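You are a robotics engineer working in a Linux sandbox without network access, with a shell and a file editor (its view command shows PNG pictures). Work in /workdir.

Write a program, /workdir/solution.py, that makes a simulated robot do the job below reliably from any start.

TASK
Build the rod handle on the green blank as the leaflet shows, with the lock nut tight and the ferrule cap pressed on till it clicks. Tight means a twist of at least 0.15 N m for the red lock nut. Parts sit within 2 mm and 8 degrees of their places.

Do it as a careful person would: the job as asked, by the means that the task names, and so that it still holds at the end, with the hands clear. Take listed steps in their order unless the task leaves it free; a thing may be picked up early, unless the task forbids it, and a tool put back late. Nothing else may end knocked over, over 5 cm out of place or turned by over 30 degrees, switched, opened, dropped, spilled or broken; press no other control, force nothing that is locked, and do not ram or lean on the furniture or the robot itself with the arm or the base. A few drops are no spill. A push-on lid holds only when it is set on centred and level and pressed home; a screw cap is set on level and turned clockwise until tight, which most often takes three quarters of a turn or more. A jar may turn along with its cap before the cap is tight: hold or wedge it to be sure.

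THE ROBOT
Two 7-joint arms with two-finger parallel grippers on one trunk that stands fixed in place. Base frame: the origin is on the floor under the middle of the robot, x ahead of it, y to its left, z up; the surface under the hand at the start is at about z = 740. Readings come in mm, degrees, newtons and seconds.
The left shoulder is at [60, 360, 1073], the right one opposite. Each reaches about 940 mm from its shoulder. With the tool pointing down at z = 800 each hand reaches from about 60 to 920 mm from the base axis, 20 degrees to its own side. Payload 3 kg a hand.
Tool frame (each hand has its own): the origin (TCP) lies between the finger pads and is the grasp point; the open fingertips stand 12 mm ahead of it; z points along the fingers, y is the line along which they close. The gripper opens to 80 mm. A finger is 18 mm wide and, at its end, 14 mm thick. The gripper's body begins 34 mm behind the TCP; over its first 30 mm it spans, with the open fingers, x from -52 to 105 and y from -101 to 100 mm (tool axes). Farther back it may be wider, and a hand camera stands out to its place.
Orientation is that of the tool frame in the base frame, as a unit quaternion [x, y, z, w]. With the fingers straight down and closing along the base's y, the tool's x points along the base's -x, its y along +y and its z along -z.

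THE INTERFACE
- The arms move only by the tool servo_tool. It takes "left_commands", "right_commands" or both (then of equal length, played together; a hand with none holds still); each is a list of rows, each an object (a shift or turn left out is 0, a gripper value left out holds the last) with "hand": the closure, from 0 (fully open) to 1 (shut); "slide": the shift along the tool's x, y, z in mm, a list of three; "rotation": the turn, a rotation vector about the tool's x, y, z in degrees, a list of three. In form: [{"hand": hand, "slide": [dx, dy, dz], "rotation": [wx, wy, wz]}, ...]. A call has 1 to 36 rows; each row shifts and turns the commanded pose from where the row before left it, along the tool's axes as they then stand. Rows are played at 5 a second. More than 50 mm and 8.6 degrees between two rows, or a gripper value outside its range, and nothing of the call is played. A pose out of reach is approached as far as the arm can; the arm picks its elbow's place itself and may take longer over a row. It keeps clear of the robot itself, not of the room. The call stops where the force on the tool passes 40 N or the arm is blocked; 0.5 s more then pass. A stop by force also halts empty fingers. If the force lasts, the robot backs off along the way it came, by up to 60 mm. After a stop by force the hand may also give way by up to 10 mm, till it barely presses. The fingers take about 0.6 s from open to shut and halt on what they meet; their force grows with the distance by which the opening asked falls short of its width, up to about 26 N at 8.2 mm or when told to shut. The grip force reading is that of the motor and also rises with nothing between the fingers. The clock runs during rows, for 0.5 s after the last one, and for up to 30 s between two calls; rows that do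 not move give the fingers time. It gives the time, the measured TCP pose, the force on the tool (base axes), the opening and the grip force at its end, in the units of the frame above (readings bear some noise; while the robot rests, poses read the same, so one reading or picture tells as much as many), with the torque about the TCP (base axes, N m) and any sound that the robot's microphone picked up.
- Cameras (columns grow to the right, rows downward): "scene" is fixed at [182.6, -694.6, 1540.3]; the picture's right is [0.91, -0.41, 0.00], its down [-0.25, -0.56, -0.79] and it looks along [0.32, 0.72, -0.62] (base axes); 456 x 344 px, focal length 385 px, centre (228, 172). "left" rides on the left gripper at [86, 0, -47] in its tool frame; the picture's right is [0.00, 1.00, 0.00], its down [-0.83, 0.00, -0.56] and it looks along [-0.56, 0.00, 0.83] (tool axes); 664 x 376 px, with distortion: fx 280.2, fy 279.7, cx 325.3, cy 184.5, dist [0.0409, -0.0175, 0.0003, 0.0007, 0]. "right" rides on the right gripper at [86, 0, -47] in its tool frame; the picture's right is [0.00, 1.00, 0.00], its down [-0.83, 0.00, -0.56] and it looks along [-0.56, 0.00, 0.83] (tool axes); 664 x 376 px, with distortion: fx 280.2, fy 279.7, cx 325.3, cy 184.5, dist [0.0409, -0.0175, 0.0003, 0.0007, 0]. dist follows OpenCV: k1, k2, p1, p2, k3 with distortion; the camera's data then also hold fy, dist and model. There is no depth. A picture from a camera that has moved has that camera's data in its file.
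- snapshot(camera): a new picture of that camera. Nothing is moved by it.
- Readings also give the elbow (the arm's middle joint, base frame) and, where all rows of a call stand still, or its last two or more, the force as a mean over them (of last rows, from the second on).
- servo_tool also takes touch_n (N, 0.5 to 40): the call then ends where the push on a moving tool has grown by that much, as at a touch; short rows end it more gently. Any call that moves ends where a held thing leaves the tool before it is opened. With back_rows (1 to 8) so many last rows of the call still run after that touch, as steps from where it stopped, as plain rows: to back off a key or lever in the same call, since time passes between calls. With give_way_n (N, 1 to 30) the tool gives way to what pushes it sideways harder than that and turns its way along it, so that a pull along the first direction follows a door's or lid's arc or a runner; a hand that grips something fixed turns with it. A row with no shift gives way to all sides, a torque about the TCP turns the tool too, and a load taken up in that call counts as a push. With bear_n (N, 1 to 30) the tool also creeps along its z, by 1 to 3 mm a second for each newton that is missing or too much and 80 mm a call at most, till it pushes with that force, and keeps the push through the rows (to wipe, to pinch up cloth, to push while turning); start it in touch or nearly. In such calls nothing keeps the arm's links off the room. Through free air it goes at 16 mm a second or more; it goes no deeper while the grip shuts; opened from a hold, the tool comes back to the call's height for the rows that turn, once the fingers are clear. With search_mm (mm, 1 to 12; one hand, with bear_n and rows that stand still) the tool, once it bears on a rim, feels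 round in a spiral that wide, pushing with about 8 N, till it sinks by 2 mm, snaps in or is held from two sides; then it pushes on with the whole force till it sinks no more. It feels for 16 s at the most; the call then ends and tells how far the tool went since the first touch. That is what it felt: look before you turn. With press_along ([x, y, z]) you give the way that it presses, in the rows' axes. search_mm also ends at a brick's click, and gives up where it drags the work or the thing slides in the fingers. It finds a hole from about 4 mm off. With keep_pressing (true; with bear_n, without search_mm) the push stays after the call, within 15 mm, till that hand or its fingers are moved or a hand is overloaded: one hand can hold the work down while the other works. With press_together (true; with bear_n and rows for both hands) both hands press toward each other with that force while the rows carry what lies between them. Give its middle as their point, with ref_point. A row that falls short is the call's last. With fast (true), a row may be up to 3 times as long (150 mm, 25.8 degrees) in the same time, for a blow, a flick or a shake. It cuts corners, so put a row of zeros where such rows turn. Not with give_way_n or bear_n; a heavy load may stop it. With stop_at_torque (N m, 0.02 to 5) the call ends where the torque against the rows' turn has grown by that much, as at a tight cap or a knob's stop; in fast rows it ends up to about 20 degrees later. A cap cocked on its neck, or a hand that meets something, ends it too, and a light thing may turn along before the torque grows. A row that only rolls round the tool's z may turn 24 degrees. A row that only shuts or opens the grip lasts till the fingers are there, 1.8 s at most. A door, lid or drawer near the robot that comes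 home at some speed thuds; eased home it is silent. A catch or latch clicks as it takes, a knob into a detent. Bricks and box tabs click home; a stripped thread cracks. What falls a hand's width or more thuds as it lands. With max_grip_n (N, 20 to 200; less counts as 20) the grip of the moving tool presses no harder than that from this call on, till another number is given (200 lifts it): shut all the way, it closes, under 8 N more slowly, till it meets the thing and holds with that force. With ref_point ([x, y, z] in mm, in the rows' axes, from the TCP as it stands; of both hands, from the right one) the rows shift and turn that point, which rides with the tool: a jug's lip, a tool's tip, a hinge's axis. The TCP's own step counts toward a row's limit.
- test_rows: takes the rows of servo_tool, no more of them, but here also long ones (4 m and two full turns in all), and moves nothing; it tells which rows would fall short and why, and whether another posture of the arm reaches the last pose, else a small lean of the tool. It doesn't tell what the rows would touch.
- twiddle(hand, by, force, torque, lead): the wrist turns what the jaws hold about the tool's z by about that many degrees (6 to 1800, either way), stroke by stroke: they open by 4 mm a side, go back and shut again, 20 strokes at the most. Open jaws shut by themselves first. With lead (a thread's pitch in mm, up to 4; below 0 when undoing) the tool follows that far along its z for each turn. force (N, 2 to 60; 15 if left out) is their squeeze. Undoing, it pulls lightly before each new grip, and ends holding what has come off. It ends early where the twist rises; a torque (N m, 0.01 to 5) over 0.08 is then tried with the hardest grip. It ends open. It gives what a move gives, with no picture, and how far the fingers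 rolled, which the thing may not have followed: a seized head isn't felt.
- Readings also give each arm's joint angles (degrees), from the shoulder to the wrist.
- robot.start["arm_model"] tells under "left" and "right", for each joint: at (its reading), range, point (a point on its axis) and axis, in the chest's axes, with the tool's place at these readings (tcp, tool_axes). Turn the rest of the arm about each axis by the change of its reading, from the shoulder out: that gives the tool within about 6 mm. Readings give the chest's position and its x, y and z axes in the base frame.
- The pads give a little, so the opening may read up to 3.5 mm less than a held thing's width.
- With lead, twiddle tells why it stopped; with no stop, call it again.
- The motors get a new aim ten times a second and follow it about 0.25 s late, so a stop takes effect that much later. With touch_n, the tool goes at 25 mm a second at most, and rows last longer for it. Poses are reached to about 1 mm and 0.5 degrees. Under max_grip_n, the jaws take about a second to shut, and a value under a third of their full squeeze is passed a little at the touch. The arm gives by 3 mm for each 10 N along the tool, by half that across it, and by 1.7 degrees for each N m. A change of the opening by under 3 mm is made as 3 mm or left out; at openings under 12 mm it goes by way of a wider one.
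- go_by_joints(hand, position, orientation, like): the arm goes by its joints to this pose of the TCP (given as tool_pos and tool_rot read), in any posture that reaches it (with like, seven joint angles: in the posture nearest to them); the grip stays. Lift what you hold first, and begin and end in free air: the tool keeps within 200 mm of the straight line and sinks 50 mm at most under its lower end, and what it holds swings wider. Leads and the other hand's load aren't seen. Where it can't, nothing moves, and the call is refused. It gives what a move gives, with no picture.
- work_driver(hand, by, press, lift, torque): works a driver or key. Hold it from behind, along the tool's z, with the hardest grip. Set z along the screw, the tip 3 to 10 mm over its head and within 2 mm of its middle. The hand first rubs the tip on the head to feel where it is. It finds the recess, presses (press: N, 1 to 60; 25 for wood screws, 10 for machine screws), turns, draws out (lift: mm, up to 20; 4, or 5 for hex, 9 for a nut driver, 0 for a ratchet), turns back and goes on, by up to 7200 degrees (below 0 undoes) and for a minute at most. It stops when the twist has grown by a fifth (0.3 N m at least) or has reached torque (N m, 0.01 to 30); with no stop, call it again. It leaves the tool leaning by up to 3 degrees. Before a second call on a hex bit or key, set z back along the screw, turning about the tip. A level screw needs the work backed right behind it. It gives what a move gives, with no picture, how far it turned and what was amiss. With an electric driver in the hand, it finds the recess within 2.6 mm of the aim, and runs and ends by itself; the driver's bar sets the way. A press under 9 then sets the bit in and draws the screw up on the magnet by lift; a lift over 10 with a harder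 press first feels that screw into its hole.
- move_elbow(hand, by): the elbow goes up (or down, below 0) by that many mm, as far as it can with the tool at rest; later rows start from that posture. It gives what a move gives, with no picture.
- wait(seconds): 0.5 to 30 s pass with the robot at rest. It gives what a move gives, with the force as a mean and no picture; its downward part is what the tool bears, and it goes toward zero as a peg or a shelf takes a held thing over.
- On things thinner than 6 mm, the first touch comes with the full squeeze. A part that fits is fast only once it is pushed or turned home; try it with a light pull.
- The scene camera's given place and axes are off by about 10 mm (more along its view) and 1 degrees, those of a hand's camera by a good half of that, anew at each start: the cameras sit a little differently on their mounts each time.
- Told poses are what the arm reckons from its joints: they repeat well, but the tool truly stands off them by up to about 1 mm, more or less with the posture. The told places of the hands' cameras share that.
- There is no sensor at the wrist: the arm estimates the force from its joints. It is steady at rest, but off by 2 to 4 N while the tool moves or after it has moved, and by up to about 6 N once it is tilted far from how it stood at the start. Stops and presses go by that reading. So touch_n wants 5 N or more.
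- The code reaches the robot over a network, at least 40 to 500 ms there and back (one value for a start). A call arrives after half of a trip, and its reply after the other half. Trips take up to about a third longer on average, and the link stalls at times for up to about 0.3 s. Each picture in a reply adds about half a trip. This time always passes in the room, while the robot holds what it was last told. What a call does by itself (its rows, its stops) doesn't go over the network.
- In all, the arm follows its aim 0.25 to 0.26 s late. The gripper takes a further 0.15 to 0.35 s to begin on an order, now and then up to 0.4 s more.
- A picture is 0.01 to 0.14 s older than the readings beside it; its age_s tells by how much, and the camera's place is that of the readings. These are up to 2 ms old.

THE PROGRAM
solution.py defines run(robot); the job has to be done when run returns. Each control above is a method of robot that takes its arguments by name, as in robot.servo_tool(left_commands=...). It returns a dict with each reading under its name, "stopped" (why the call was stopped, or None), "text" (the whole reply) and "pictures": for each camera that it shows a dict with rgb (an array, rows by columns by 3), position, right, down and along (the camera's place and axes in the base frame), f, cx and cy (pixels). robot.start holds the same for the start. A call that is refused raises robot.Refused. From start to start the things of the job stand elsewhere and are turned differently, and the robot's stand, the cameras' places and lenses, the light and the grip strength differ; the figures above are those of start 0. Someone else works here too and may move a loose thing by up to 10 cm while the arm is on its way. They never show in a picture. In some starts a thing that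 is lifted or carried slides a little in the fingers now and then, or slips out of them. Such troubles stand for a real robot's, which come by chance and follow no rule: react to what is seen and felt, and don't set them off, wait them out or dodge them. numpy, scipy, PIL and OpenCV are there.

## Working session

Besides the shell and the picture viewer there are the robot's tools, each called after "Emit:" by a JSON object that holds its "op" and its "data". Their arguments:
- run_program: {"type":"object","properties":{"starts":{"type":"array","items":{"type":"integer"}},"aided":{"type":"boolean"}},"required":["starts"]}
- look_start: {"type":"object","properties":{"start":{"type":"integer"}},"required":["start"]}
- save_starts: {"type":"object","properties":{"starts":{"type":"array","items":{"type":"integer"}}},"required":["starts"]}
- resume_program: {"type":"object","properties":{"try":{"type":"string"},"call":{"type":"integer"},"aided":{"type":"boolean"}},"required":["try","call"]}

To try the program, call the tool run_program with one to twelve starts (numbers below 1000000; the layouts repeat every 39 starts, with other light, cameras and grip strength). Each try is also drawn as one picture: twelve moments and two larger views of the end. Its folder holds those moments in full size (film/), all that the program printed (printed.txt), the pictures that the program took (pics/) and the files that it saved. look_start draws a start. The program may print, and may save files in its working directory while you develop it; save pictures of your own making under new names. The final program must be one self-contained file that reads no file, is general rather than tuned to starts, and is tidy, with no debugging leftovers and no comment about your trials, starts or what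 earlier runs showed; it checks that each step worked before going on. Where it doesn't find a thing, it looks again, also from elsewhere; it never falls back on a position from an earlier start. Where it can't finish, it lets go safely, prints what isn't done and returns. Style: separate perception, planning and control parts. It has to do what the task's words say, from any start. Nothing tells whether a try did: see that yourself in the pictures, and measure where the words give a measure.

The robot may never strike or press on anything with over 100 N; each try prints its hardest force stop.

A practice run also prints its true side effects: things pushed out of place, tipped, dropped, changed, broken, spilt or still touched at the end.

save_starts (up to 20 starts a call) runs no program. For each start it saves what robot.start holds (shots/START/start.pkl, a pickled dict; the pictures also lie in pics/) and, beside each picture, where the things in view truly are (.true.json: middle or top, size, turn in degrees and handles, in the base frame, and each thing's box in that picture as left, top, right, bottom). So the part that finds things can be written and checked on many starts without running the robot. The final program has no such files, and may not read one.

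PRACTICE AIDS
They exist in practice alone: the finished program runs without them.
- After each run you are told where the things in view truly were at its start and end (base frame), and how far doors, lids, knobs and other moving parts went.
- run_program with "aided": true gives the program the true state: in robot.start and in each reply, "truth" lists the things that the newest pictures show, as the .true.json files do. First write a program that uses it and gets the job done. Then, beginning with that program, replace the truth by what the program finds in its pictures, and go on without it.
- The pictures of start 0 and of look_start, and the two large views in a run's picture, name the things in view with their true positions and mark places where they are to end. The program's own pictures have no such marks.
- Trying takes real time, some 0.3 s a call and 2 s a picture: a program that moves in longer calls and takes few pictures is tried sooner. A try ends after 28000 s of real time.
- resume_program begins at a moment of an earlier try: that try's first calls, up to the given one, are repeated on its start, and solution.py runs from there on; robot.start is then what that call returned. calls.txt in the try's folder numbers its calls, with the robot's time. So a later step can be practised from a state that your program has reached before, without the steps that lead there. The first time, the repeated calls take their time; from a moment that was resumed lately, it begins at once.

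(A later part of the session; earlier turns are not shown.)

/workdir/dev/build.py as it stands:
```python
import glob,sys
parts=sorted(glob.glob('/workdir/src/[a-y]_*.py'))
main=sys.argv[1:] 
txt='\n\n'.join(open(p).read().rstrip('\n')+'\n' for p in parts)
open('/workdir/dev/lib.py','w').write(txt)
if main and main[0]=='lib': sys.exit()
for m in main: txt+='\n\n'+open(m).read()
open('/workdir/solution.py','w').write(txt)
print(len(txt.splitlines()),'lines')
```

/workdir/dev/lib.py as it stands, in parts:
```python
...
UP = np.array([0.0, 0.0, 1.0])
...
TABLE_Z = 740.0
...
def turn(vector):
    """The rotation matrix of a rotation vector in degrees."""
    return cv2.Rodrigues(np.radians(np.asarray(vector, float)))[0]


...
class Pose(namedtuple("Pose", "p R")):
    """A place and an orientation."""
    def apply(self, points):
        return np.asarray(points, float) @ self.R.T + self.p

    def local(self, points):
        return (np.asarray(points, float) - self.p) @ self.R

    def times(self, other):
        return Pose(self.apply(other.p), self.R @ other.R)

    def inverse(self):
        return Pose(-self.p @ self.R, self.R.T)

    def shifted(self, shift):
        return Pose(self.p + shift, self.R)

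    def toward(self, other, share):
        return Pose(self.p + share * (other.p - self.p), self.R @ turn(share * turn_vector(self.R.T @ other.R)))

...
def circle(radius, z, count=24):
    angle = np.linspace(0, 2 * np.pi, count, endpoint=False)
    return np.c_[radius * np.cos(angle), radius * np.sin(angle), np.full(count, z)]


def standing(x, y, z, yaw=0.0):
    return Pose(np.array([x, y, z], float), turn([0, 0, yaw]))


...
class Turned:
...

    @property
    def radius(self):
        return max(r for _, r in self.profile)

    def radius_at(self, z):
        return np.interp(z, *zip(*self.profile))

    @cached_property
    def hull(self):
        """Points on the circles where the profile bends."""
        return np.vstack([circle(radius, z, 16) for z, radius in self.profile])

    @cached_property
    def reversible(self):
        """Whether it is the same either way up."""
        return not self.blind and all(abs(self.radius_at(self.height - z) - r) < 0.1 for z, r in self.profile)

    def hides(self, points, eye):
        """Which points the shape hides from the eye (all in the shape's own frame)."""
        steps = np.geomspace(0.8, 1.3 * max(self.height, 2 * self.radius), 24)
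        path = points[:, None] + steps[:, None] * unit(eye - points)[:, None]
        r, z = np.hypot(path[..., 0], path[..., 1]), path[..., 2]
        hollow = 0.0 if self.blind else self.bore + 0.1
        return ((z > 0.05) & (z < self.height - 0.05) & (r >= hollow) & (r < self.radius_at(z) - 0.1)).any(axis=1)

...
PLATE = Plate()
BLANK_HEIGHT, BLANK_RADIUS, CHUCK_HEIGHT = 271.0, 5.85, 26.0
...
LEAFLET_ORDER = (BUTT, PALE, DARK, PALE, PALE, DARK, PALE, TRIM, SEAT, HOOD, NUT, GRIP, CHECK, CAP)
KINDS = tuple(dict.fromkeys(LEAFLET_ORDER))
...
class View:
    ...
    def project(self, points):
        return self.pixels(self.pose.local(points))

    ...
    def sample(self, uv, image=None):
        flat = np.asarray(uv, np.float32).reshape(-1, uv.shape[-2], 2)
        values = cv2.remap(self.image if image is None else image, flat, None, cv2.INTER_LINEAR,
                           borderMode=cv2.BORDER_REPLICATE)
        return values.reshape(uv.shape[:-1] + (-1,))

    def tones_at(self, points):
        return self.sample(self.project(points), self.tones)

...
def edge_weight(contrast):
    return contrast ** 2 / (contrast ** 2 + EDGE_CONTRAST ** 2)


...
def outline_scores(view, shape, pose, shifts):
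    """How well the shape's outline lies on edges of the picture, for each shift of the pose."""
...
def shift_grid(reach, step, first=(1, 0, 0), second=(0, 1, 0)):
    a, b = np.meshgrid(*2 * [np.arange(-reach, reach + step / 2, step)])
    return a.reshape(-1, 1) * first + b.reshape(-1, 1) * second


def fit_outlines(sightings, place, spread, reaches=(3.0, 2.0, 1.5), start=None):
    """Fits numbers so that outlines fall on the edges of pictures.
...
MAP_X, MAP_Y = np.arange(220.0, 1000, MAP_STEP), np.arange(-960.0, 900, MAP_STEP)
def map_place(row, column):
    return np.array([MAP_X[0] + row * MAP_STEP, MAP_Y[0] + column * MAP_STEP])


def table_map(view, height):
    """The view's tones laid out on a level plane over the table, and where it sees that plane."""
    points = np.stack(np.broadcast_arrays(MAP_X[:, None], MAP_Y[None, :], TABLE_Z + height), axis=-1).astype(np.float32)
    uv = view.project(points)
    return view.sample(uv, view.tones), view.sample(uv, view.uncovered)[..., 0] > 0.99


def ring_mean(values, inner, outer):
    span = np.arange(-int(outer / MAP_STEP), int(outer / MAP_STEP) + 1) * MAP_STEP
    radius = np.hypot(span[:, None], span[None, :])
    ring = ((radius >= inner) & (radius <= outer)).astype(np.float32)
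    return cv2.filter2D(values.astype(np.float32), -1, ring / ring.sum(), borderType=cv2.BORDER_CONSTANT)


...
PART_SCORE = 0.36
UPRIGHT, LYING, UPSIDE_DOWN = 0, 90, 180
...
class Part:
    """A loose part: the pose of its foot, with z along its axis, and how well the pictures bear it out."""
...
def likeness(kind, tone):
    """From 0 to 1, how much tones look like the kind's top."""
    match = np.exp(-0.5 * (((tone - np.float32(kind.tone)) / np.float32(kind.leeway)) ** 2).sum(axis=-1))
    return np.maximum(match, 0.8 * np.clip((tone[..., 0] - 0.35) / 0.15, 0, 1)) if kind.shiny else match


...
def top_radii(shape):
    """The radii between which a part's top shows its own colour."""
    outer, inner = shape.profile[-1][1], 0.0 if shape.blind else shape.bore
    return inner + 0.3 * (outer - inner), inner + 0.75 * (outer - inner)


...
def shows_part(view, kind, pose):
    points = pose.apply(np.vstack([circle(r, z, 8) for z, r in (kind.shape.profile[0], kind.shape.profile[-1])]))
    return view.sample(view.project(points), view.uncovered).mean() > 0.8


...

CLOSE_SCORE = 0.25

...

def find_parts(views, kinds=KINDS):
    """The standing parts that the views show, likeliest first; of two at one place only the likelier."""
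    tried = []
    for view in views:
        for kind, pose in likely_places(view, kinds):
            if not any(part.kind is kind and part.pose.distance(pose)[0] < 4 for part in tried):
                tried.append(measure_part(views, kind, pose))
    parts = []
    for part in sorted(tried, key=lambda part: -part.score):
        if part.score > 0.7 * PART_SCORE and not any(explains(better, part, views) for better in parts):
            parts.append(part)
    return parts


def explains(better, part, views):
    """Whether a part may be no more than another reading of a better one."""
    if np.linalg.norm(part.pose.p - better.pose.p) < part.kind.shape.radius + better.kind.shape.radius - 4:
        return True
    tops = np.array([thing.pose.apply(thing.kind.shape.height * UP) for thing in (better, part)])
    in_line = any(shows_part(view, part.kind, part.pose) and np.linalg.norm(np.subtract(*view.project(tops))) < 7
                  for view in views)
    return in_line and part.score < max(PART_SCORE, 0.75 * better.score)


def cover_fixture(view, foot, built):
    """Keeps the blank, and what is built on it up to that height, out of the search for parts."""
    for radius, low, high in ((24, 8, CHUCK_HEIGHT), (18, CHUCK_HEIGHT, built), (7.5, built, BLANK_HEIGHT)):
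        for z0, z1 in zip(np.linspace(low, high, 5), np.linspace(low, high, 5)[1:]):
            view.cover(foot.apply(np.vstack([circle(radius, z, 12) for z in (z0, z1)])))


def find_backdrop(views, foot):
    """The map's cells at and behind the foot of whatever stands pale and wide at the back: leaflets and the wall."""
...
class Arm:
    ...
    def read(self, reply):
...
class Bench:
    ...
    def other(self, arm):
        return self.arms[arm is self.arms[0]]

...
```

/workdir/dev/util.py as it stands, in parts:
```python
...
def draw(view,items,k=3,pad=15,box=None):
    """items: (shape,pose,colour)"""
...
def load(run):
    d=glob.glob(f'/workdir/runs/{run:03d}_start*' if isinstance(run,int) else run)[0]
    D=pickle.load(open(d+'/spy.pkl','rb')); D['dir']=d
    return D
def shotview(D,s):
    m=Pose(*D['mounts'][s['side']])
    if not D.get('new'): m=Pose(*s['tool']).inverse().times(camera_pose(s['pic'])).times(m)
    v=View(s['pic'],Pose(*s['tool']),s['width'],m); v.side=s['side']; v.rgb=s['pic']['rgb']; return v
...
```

View /tmp/m.png

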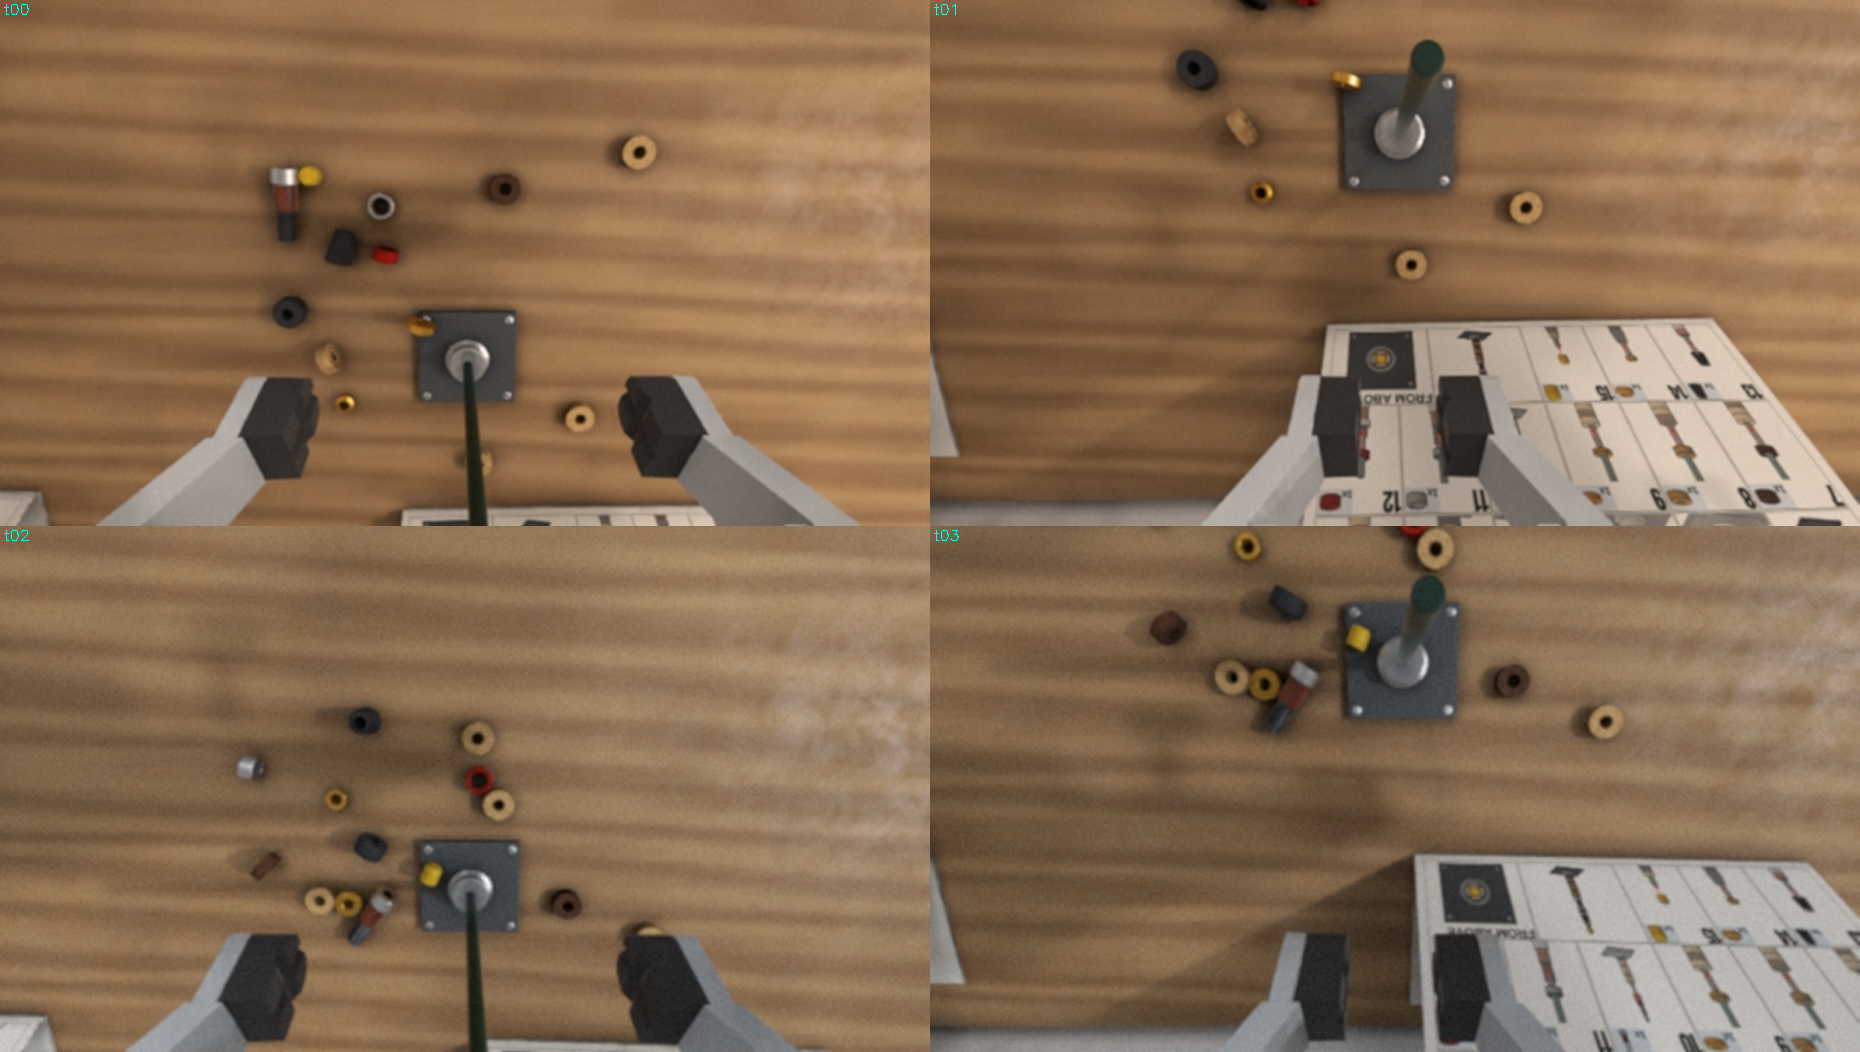

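```bash
cd /workdir; python3 - <<'E'
def sub(path,old,new,count=1):
    t=open(path).read(); assert old in t,(path,old); open(path,'w').write(t.replace(old,new,count))
sub('src/b_shapes.py','''    def hides(self, points, eye):''','''    @cached_property
    def lying_pitch(self):
        """The angle between its axis and the vertical when it lies on its side."""
        centred = self.hull - self.height / 2 * UP
        return max(np.arange(85, 100, 0.1), key=lambda pitch: (centred @ turn([0, pitch, 0])[2]).min())

    def hides(self, points, eye):''')
t=open('src/e_parts.py').read()
i=t.index('CLOSE_SCORE = 0.25'); j=t.index('def find_parts(')
t=t[:i]+t[j:]
t=t.replace('def find_parts(views, kinds=KINDS):','def find_standing(views, kinds):')
t=t.replace("if part.score > 0.7 * PART_SCORE and not","if part.score > PART_SCORE and not").replace("part.score < max(PART_SCORE, 0.75 * better.score)","part.score < 0.75 * better.score")
open('src/e_parts.py','w').write(t)
E
cat > src/e_rfallen.py <<'E'
# ======================================================================================
# Perception: parts in any attitude
# ======================================================================================

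FALLEN_SCORE, CLOSE_SCORE = 0.4, 0.25


def ground_at(foot, place):
    """The point of the table or of the plate under a place."""
    on_plate = np.abs(foot.local(place)[:2]).max() < PLATE.half
    return np.array([place[0], place[1], TABLE_Z + on_plate * PLATE.height])


def resting_pose(shape, ground, attitude, heading):
    """The pose of a shape that rests with its middle over a point of the ground."""
    R = turn([0, 0, heading]) @ turn([0, shape.lying_pitch if attitude == LYING else attitude, 0])
    return Pose(ground - shape.height / 2 * R[:, 2] * [1, 1, 0] - (shape.hull @ R[2]).min() * UP, R)


def upper_likeness(view, part):
    """From 0 to 1, how much the surface of a part that faces up has its kind's colour."""
    kind, shape = part.kind, part.kind.shape
    if part.attitude == LYING:
        heights = np.linspace(max(kind.hold - 14, 0.2 * shape.height), min(kind.hold + 10, 0.8 * shape.height), 5)
        points = part.pose.apply(np.vstack([circle(shape.radius_at(z), z) for z in heights])).reshape(5, -1, 3)
        points = points[:, np.argsort(points[0, :, 2])[-5:]].reshape(-1, 3)
    elif part.attitude == UPRIGHT:
        points = part.pose.apply(np.vstack([circle(radius, shape.height) for radius in top_radii(shape)]))
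    else:
        points = part.pose.apply(circle((shape.bore + shape.profile[0][1]) / 2, 0))
    return np.mean(likeness(kind, view.tones_at(points)))


def attitude_trials(views, kind, ground, shifts):
    """For each way that a part can rest near a point of the ground, where it best fits the views' edges; best first."""
    shape, trials = kind.shape, []
    ways = [(UPRIGHT, 0), (UPSIDE_DOWN, 0)] + [(LYING, heading) for heading in range(0, 360, 15)]
    for attitude, heading in ways:
        if not shape.reversible or (attitude != UPSIDE_DOWN and heading < 180):
            pose = resting_pose(shape, ground, attitude, heading)
            scores = np.mean([outline_scores(view, shape, pose, shifts) for view in views], axis=0)
            trials.append(Part(kind, pose.shifted(shifts[scores.argmax()]), scores.max()))
    return sorted(trials, key=lambda part: -part.score)


def fit_resting(views, part):
    """A resting part fitted to the views, and for each the share of its outline that it bears out."""
    middle, lying = part.middle, part.attitude == LYING

    def place(numbers):
        spin = turn([0, 0, numbers[2] * lying])
        return Pose(middle + [numbers[0], numbers[1], 0] + spin @ (part.pose.p - middle), spin @ part.pose.R)

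    numbers, support = fit_outlines([(view, part.kind.shape) for view in views],
                                    lambda n, view, _: view.pose.inverse().times(place(n)), [3, 3, 8])
    return Part(part.kind, place(numbers), float(support.mean())), support


def telling_trials(trials):
    """The best two trials, and the best of each other attitude and of the other way round."""
    chosen = trials[:2]
    for trial in trials:
        if all(trial.pose.R[:, 2] @ other.pose.R[:, 2] < 0.6 for other in chosen):
            chosen.append(trial)
    return chosen


def measure_closely(view, part, foot):
    """A part that the view shows from near by, fitted anew; in another attitude if that fits clearly better."""
    ground = ground_at(foot, part.middle)
    trials = attitude_trials([view], part.kind, ground, shift_grid(7, 1.0))
    fits = [fit_resting([view], trial)[0] for trial in telling_trials(trials)]
    return max(fits, key=lambda fit: fit.score + 0.05 * (fit.pose.R[:, 2] @ part.pose.R[:, 2] > 0.9))


def odd_places(views, kind, known, backdrop, count=10):
    """Where the views agree on a patch of the kind's colour with edges round it, apart from the known parts."""
    total, seen_by = np.zeros((2, len(MAP_X), len(MAP_Y)), np.float32)
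    for view in views:
        uv = map_pixels(view, 1.5 * kind.shape.radius)
        seen = view.sample(uv, view.uncovered)[..., 0] > 0.99
        edges = edge_weight(np.linalg.norm(np.dstack(view.slope), axis=-1) / 1.5)
        colour = ring_mean(likeness(kind, view.sample(uv, view.tones)) * seen, 0, 6)
        total += np.sqrt(np.maximum(colour * ring_mean(view.sample(uv, edges)[..., 0] * seen, 0, 20), 0)) * seen
        seen_by += seen
    score = total / (seen_by + 1) * ~backdrop
    for part in known:
        score[np.hypot(MAP_X[:, None] - part.middle[0], MAP_Y - part.middle[1]) < part.kind.shape.radius + 5] = 0
    rows, columns = np.nonzero((score == cv2.dilate(score, np.ones((15, 15)))) & (score > 0.05))
    return [np.r_[map_place(rows[i], columns[i]), TABLE_Z] for i in np.argsort(-score[rows, columns])[:count]]


def find_fallen(views, kind, known, foot, backdrop):
    """Parts of that kind in any attitude, apart from the known parts; likeliest first."""
    found = []
    for place in odd_places(views, kind, known, backdrop):
        ground = ground_at(foot, place)
        showing = [view for view in views if shows_part(view, kind, standing(*ground))]
        showing = sorted(showing, key=lambda view: np.linalg.norm(view.pose.p - ground))[:4]
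        if len(showing) >= 2:
            shifts = shift_grid(6 + 0.3 * max(kind.shape.height, 20), 2.0)
            for trial in telling_trials(attitude_trials(showing, kind, ground, shifts)):
                part, support = fit_resting(showing, trial)
                scores = [share * upper_likeness(view, part) ** 0.3 for view, share in zip(showing, support)]
                part.score = float(np.mean(sorted(scores)[-3:]))
                if part.score > FALLEN_SCORE and not any(overlap(part, other) for other in known):
                    found.append(part)
    return sorted(found, key=lambda part: -part.score)


def overlap(part, other):
    return np.linalg.norm((part.middle - other.middle)[:2]) < 0.5 * (part.kind.shape.radius + other.kind.shape.radius)
E
python3 - <<'E'
def sub(path,old,new,count=1):
    t=open(path).read(); assert old in t,(path,old); open(path,'w').write(t.replace(old,new,count))
sub('/workdir/src/d_fixture.py','''def table_map(view, height):
    """The view's tones laid out on a level plane over the table, and where it sees that plane."""
    points = np.stack(np.broadcast_arrays(MAP_X[:, None], MAP_Y[None, :], TABLE_Z + height), axis=-1).astype(np.float32)
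    uv = view.project(points)
''','''def map_pixels(view, height):
    """The view's pixel for each cell of the map, laid on a level plane at that height over the table."""
    return view.project(np.stack(np.broadcast_arrays(MAP_X[:, None], MAP_Y[None, :], TABLE_Z + height), axis=-1))


def table_map(view, height):
    """The view's tones laid out on a level plane over the table, and where it sees that plane."""
    uv = map_pixels(view, height)
''')
E
python3 dev/build.py lib; cat > dev/fall.py <<'E'
from util import *
import lib
def scene(st,nst=4,run='023'):
    D=load(f'/workdir/runs/{run}_start{st}')
    S=[s for s in D['shots'] if s['tag']=='survey']
    foot=Pose(*D['feet']['left']).toward(Pose(*D['feet']['right']),0.5)
    bd=find_backdrop([shotview(D,s) for s in S[:4]],foot)
    vs=[shotview(D,s) for s in S[-16:][:4*nst]]
    for v in vs: cover_fixture(v,foot,CHUCK_HEIGHT)
    return D,vs,foot,bd
def desc(p): return '%s(%d,%d) %d/%d %.2f'%(NK[p.kind.name],*p.middle[:2],p.attitude,np.degrees(np.arctan2(p.pose.R[1,2],p.pose.R[0,2])) if p.attitude==90 else 0,p.score)
if __name__=='__main__':
  lib.FALLEN_SCORE=0.2
  for st in map(int,sys.argv[2:]):
    D,vs,foot,bd=scene(st,int(sys.argv[1])); t=time.time()
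    parts=find_standing(vs,KINDS); kept=[p for k in KINDS for p in [q for q in parts if q.kind is k][:LEAFLET_ORDER.count(k)]]
    print(st,'standing',[desc(p) for p in kept],'surplus',[desc(p) for p in parts if p not in kept],round(time.time()-t))
    allp=list(kept)
    for k in KINDS:
        if sum(p.kind is k for p in kept)<LEAFLET_ORDER.count(k):
            t=time.time(); F=find_fallen(vs,k,kept,foot,bd); G=[]
            for f in F:
                if not any(overlap(f,g) for g in G): G.append(f)
            print('    ',[desc(p) for p in F[:3]],'others',[desc(p) for p in G[1:3]],round(time.time()-t)); allp+=F[:1]
    ims=[draw(v,[(p.kind.shape,p.pose,(0,255,0) if p in kept else (255,255,0)) for p in allp],2,box=(0,0,664,376)) for v in vs[:2]]
    cv2.imwrite(f'/tmp/s{st}.png',np.hstack(ims))
E
export OMP_NUM_THREADS=1 OPENBLAS_NUM_THREADS=1; (dev/py dev/fall.py 2 40 43 50 > /tmp/f0.txt 2>&1 & dev/py dev/fall.py 2 57 62 69 > /tmp/f1.txt 2>&1; wait); cat /tmp/f0.txt /tmp/f1.txt
```

```text
40 standing ['butt(557,-372) 0/0 0.80', 'pale(688,-50) 0/0 0.84', 'pale(748,-167) 0/0 0.83', 'pale(391,-11) 0/0 0.76', 'dark(426,-142) 0/0 0.81', 'hood(443,-269) 0/0 0.78', 'check(672,-322) 0/0 0.66', 'cap(412,-338) 0/0 0.46'] surplus ['butt(489,-309) 0/0 0.38'] 8
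     ['pale(609,-332) 90/119 0.49', 'pale(609,-332) 90/120 0.49', 'pale(677,-63) 90/11 0.25'] others ['pale(677,-63) 90/11 0.25'] 3
     ['dark(422,-367) 90/86 0.24', 'dark(427,-368) 90/177 0.23'] others [] 2
     ['trim(570,-230) 90/164 0.53', 'trim(570,-230) 90/-14 0.53', 'trim(831,-254) 90/88 0.36'] others ['trim(831,-254) 90/88 0.36', 'trim(812,-164) 90/2 0.25'] 2
     ['seat(441,-364) 90/-6 0.53', 'seat(441,-364) 90/-6 0.53', 'seat(441,-364) 90/-6 0.50'] others ['seat(824,-127) 90/-90 0.31', 'seat(822,18) 90/93 0.28'] 11
     ['nut(493,-266) 90/-11 0.61', 'nut(493,-266) 90/168 0.61', 'nut(489,-262) 90/93 0.26'] others ['nut(427,-366) 90/-2 0.22'] 2
     ['grip(486,-311) 90/163 0.55', 'grip(486,-311) 90/163 0.55', 'grip(490,-316) 90/-104 0.30'] others ['grip(595,-223) 90/90 0.29', 'grip(462,-370) 90/-1 0.29'] 3
43 standing ['butt(480,-484) 0/0 0.84', 'pale(581,47) 0/0 0.85', 'pale(643,-410) 0/0 0.84', 'pale(614,-17) 0/0 0.82', 'pale(789,203) 0/0 0.80', 'dark(623,244) 0/0 0.81', 'dark(663,-316) 0/0 0.70', 'hood(734,-164) 0/0 0.62', 'nut(589,-240) 0/0 0.60', 'check(533,-198) 0/0 0.50', 'cap(536,-222) 0/0 0.43'] surplus [] 10
     ['trim(522,272) 90/75 0.57', 'trim(522,272) 90/75 0.57', 'trim(881,-173) 90/93 0.40'] others ['trim(881,-173) 90/93 0.40', 'trim(589,-261) 90/105 0.36'] 2
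     ['seat(570,-274) 90/-163 0.52', 'seat(570,-274) 90/-163 0.52', 'seat(568,-270) 90/-154 0.37'] others ['seat(883,164) 90/92 0.35', 'seat(875,-41) 90/91 0.30'] 14
     ['grip(465,-121) 90/-31 0.54', 'grip(465,-121) 90/-32 0.54', 'grip(550,-283) 90/-166 0.36'] others ['grip(550,-283) 90/-166 0.36', 'grip(275,-218) 90/91 0.29'] 5
50 standing ['pale(628,-62) 0/0 0.82', 'pale(528,-96) 0/0 0.81', 'pale(714,102) 0/0 0.79', 'pale(792,-200) 0/0 0.78', 'dark(753,8) 0/0 0.85', 'dark(484,-184) 0/0 0.81', 'trim(624,-354) 0/0 0.80', 'hood(558,-298) 0/0 0.82', 'nut(544,-198) 0/0 0.75', 'grip(653,-301) 0/0 0.54', 'check(540,-252) 0/0 0.67', 'cap(643,-473) 0/0 0.53'] surplus [] 10
     ['butt(385,-408) 90/14 0.72', 'butt(386,-408) 90/-165 0.71', 'butt(390,-399) 90/-71 0.33'] others ['butt(535,-394) 180/0 0.30', 'butt(649,738) 90/144 0.30'] 2
     ['seat(540,-373) 90/-104 0.54', 'seat(540,-373) 90/-104 0.54', 'seat(542,-373) 90/-91 0.32'] others ['seat(855,151) 90/91 0.30', 'seat(846,93) 90/-91 0.30'] 14
57 standing ['pale(636,23) 0/0 0.78', 'pale(478,-45) 0/0 0.78', 'pale(401,56) 0/0 0.76', 'pale(684,472) 0/0 0.52', 'dark(551,149) 0/0 0.82', 'dark(436,-275) 0/0 0.80', 'hood(500,368) 0/0 0.81', 'nut(528,-154) 0/0 0.81', 'grip(569,-409) 0/0 0.75', 'check(518,-339) 0/0 0.64'] surplus ['check(513,-191) 0/0 0.39'] 9
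     ['butt(772,72) 90/173 0.68', 'butt(771,72) 90/-6 0.65', 'butt(771,72) 90/-6 0.64'] others ['butt(614,767) 90/150 0.36', 'butt(692,-413) 90/-123 0.30'] 3
     ['trim(499,115) 90/45 0.61', 'trim(795,-699) 90/33 0.46', 'trim(783,-606) 90/174 0.34'] others ['trim(795,-699) 90/33 0.46', 'trim(783,-606) 90/174 0.34'] 2
     ['seat(683,-398) 90/-44 0.52', 'seat(688,-393) 90/-34 0.30', 'seat(798,52) 90/-30 0.29'] others ['seat(798,52) 90/-30 0.29', 'seat(822,173) 90/-3 0.28'] 7
     ['cap(516,-192) 180/0 0.47', 'cap(518,-191) 90/82 0.28', 'cap(518,-191) 0/0 0.27'] others [] 1
62 standing ['butt(598,330) 0/0 0.84', 'pale(538,351) 0/0 0.83', 'pale(681,388) 0/0 0.82', 'pale(720,280) 0/0 0.80', 'pale(719,126) 0/0 0.77', 'dark(540,235) 0/0 0.82', 'dark(694,39) 0/0 0.82', 'trim(350,224) 0/0 0.75', 'nut(698,196) 0/0 0.77', 'check(477,-181) 0/0 0.57', 'cap(546,-180) 0/0 0.68'] surplus [] 10
     ['seat(549,-387) 90/134 0.58', 'seat(549,-387) 90/134 0.58', 'seat(800,168) 90/-90 0.33'] others ['seat(800,168) 90/-90 0.33', 'seat(797,-508) 90/92 0.32'] 15
     ['hood(628,262) 90/64 0.49', 'hood(790,-454) 90/11 0.47', 'hood(569,-408) 90/136 0.44'] others ['hood(790,-454) 90/11 0.47', 'hood(569,-408) 90/136 0.44'] 2
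     ['grip(564,-350) 90/135 0.65', 'grip(564,-350) 90/135 0.64', 'grip(531,-374) 90/130 0.36'] others ['grip(531,-374) 90/130 0.36', 'grip(778,256) 180/0 0.23'] 3
69 standing ['pale(674,22) 0/0 0.80', 'pale(446,-171) 0/0 0.73', 'pale(517,-149) 0/0 0.69', 'pale(628,-346) 0/0 0.63', 'dark(634,-70) 0/0 0.80', 'dark(584,-399) 0/0 0.37', 'trim(635,-316) 0/0 0.50', 'nut(491,-170) 0/0 0.65', 'grip(429,-286) 0/0 0.63', 'check(512,-323) 0/0 0.64'] surplus ['grip(563,-287) 0/0 0.37'] 9
     ['butt(562,-285) 90/-28 0.67', 'butt(563,-286) 90/151 0.61', 'butt(832,-129) 90/101 0.33'] others ['butt(832,-129) 90/101 0.33', 'butt(666,-305) 90/-117 0.28'] 4
     ['seat(649,-290) 90/-35 0.48', 'seat(649,-291) 90/-35 0.45', 'seat(647,-293) 90/-42 0.34'] others ['seat(832,118) 90/-93 0.32', 'seat(848,172) 90/81 0.27'] 13
     ['hood(475,-404) 90/76 0.48', 'hood(626,-274) 90/143 0.45', 'hood(626,-273) 90/148 0.44'] others ['hood(626,-274) 90/143 0.45', 'hood(835,145) 90/81 0.36'] 3
     ['cap(593,-220) 90/154 0.69', 'cap(593,-221) 90/-22 0.62', 'cap(593,-221) 90/-24 0.62'] others [] 1
```

```bash
cd /workdir; ls; wc -l src/*.py
```

```text
dev
pics
runs
shots
solution.py
src
start0
   83 src/a_head.py
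  190 src/b_shapes.py
  206 src/c_view.py
  106 src/d_fixture.py
  131 src/e_parts.py
  112 src/e_rfallen.py
   54 src/f_held.py
  126 src/h_chain.py
   81 src/i_room.py
   93 src/j_routes.py
  144 src/k_plans.py
   53 src/l_handle.py
  136 src/m_arm.py
  107 src/n_bench.py
  258 src/o_job.py
 1880 total
```

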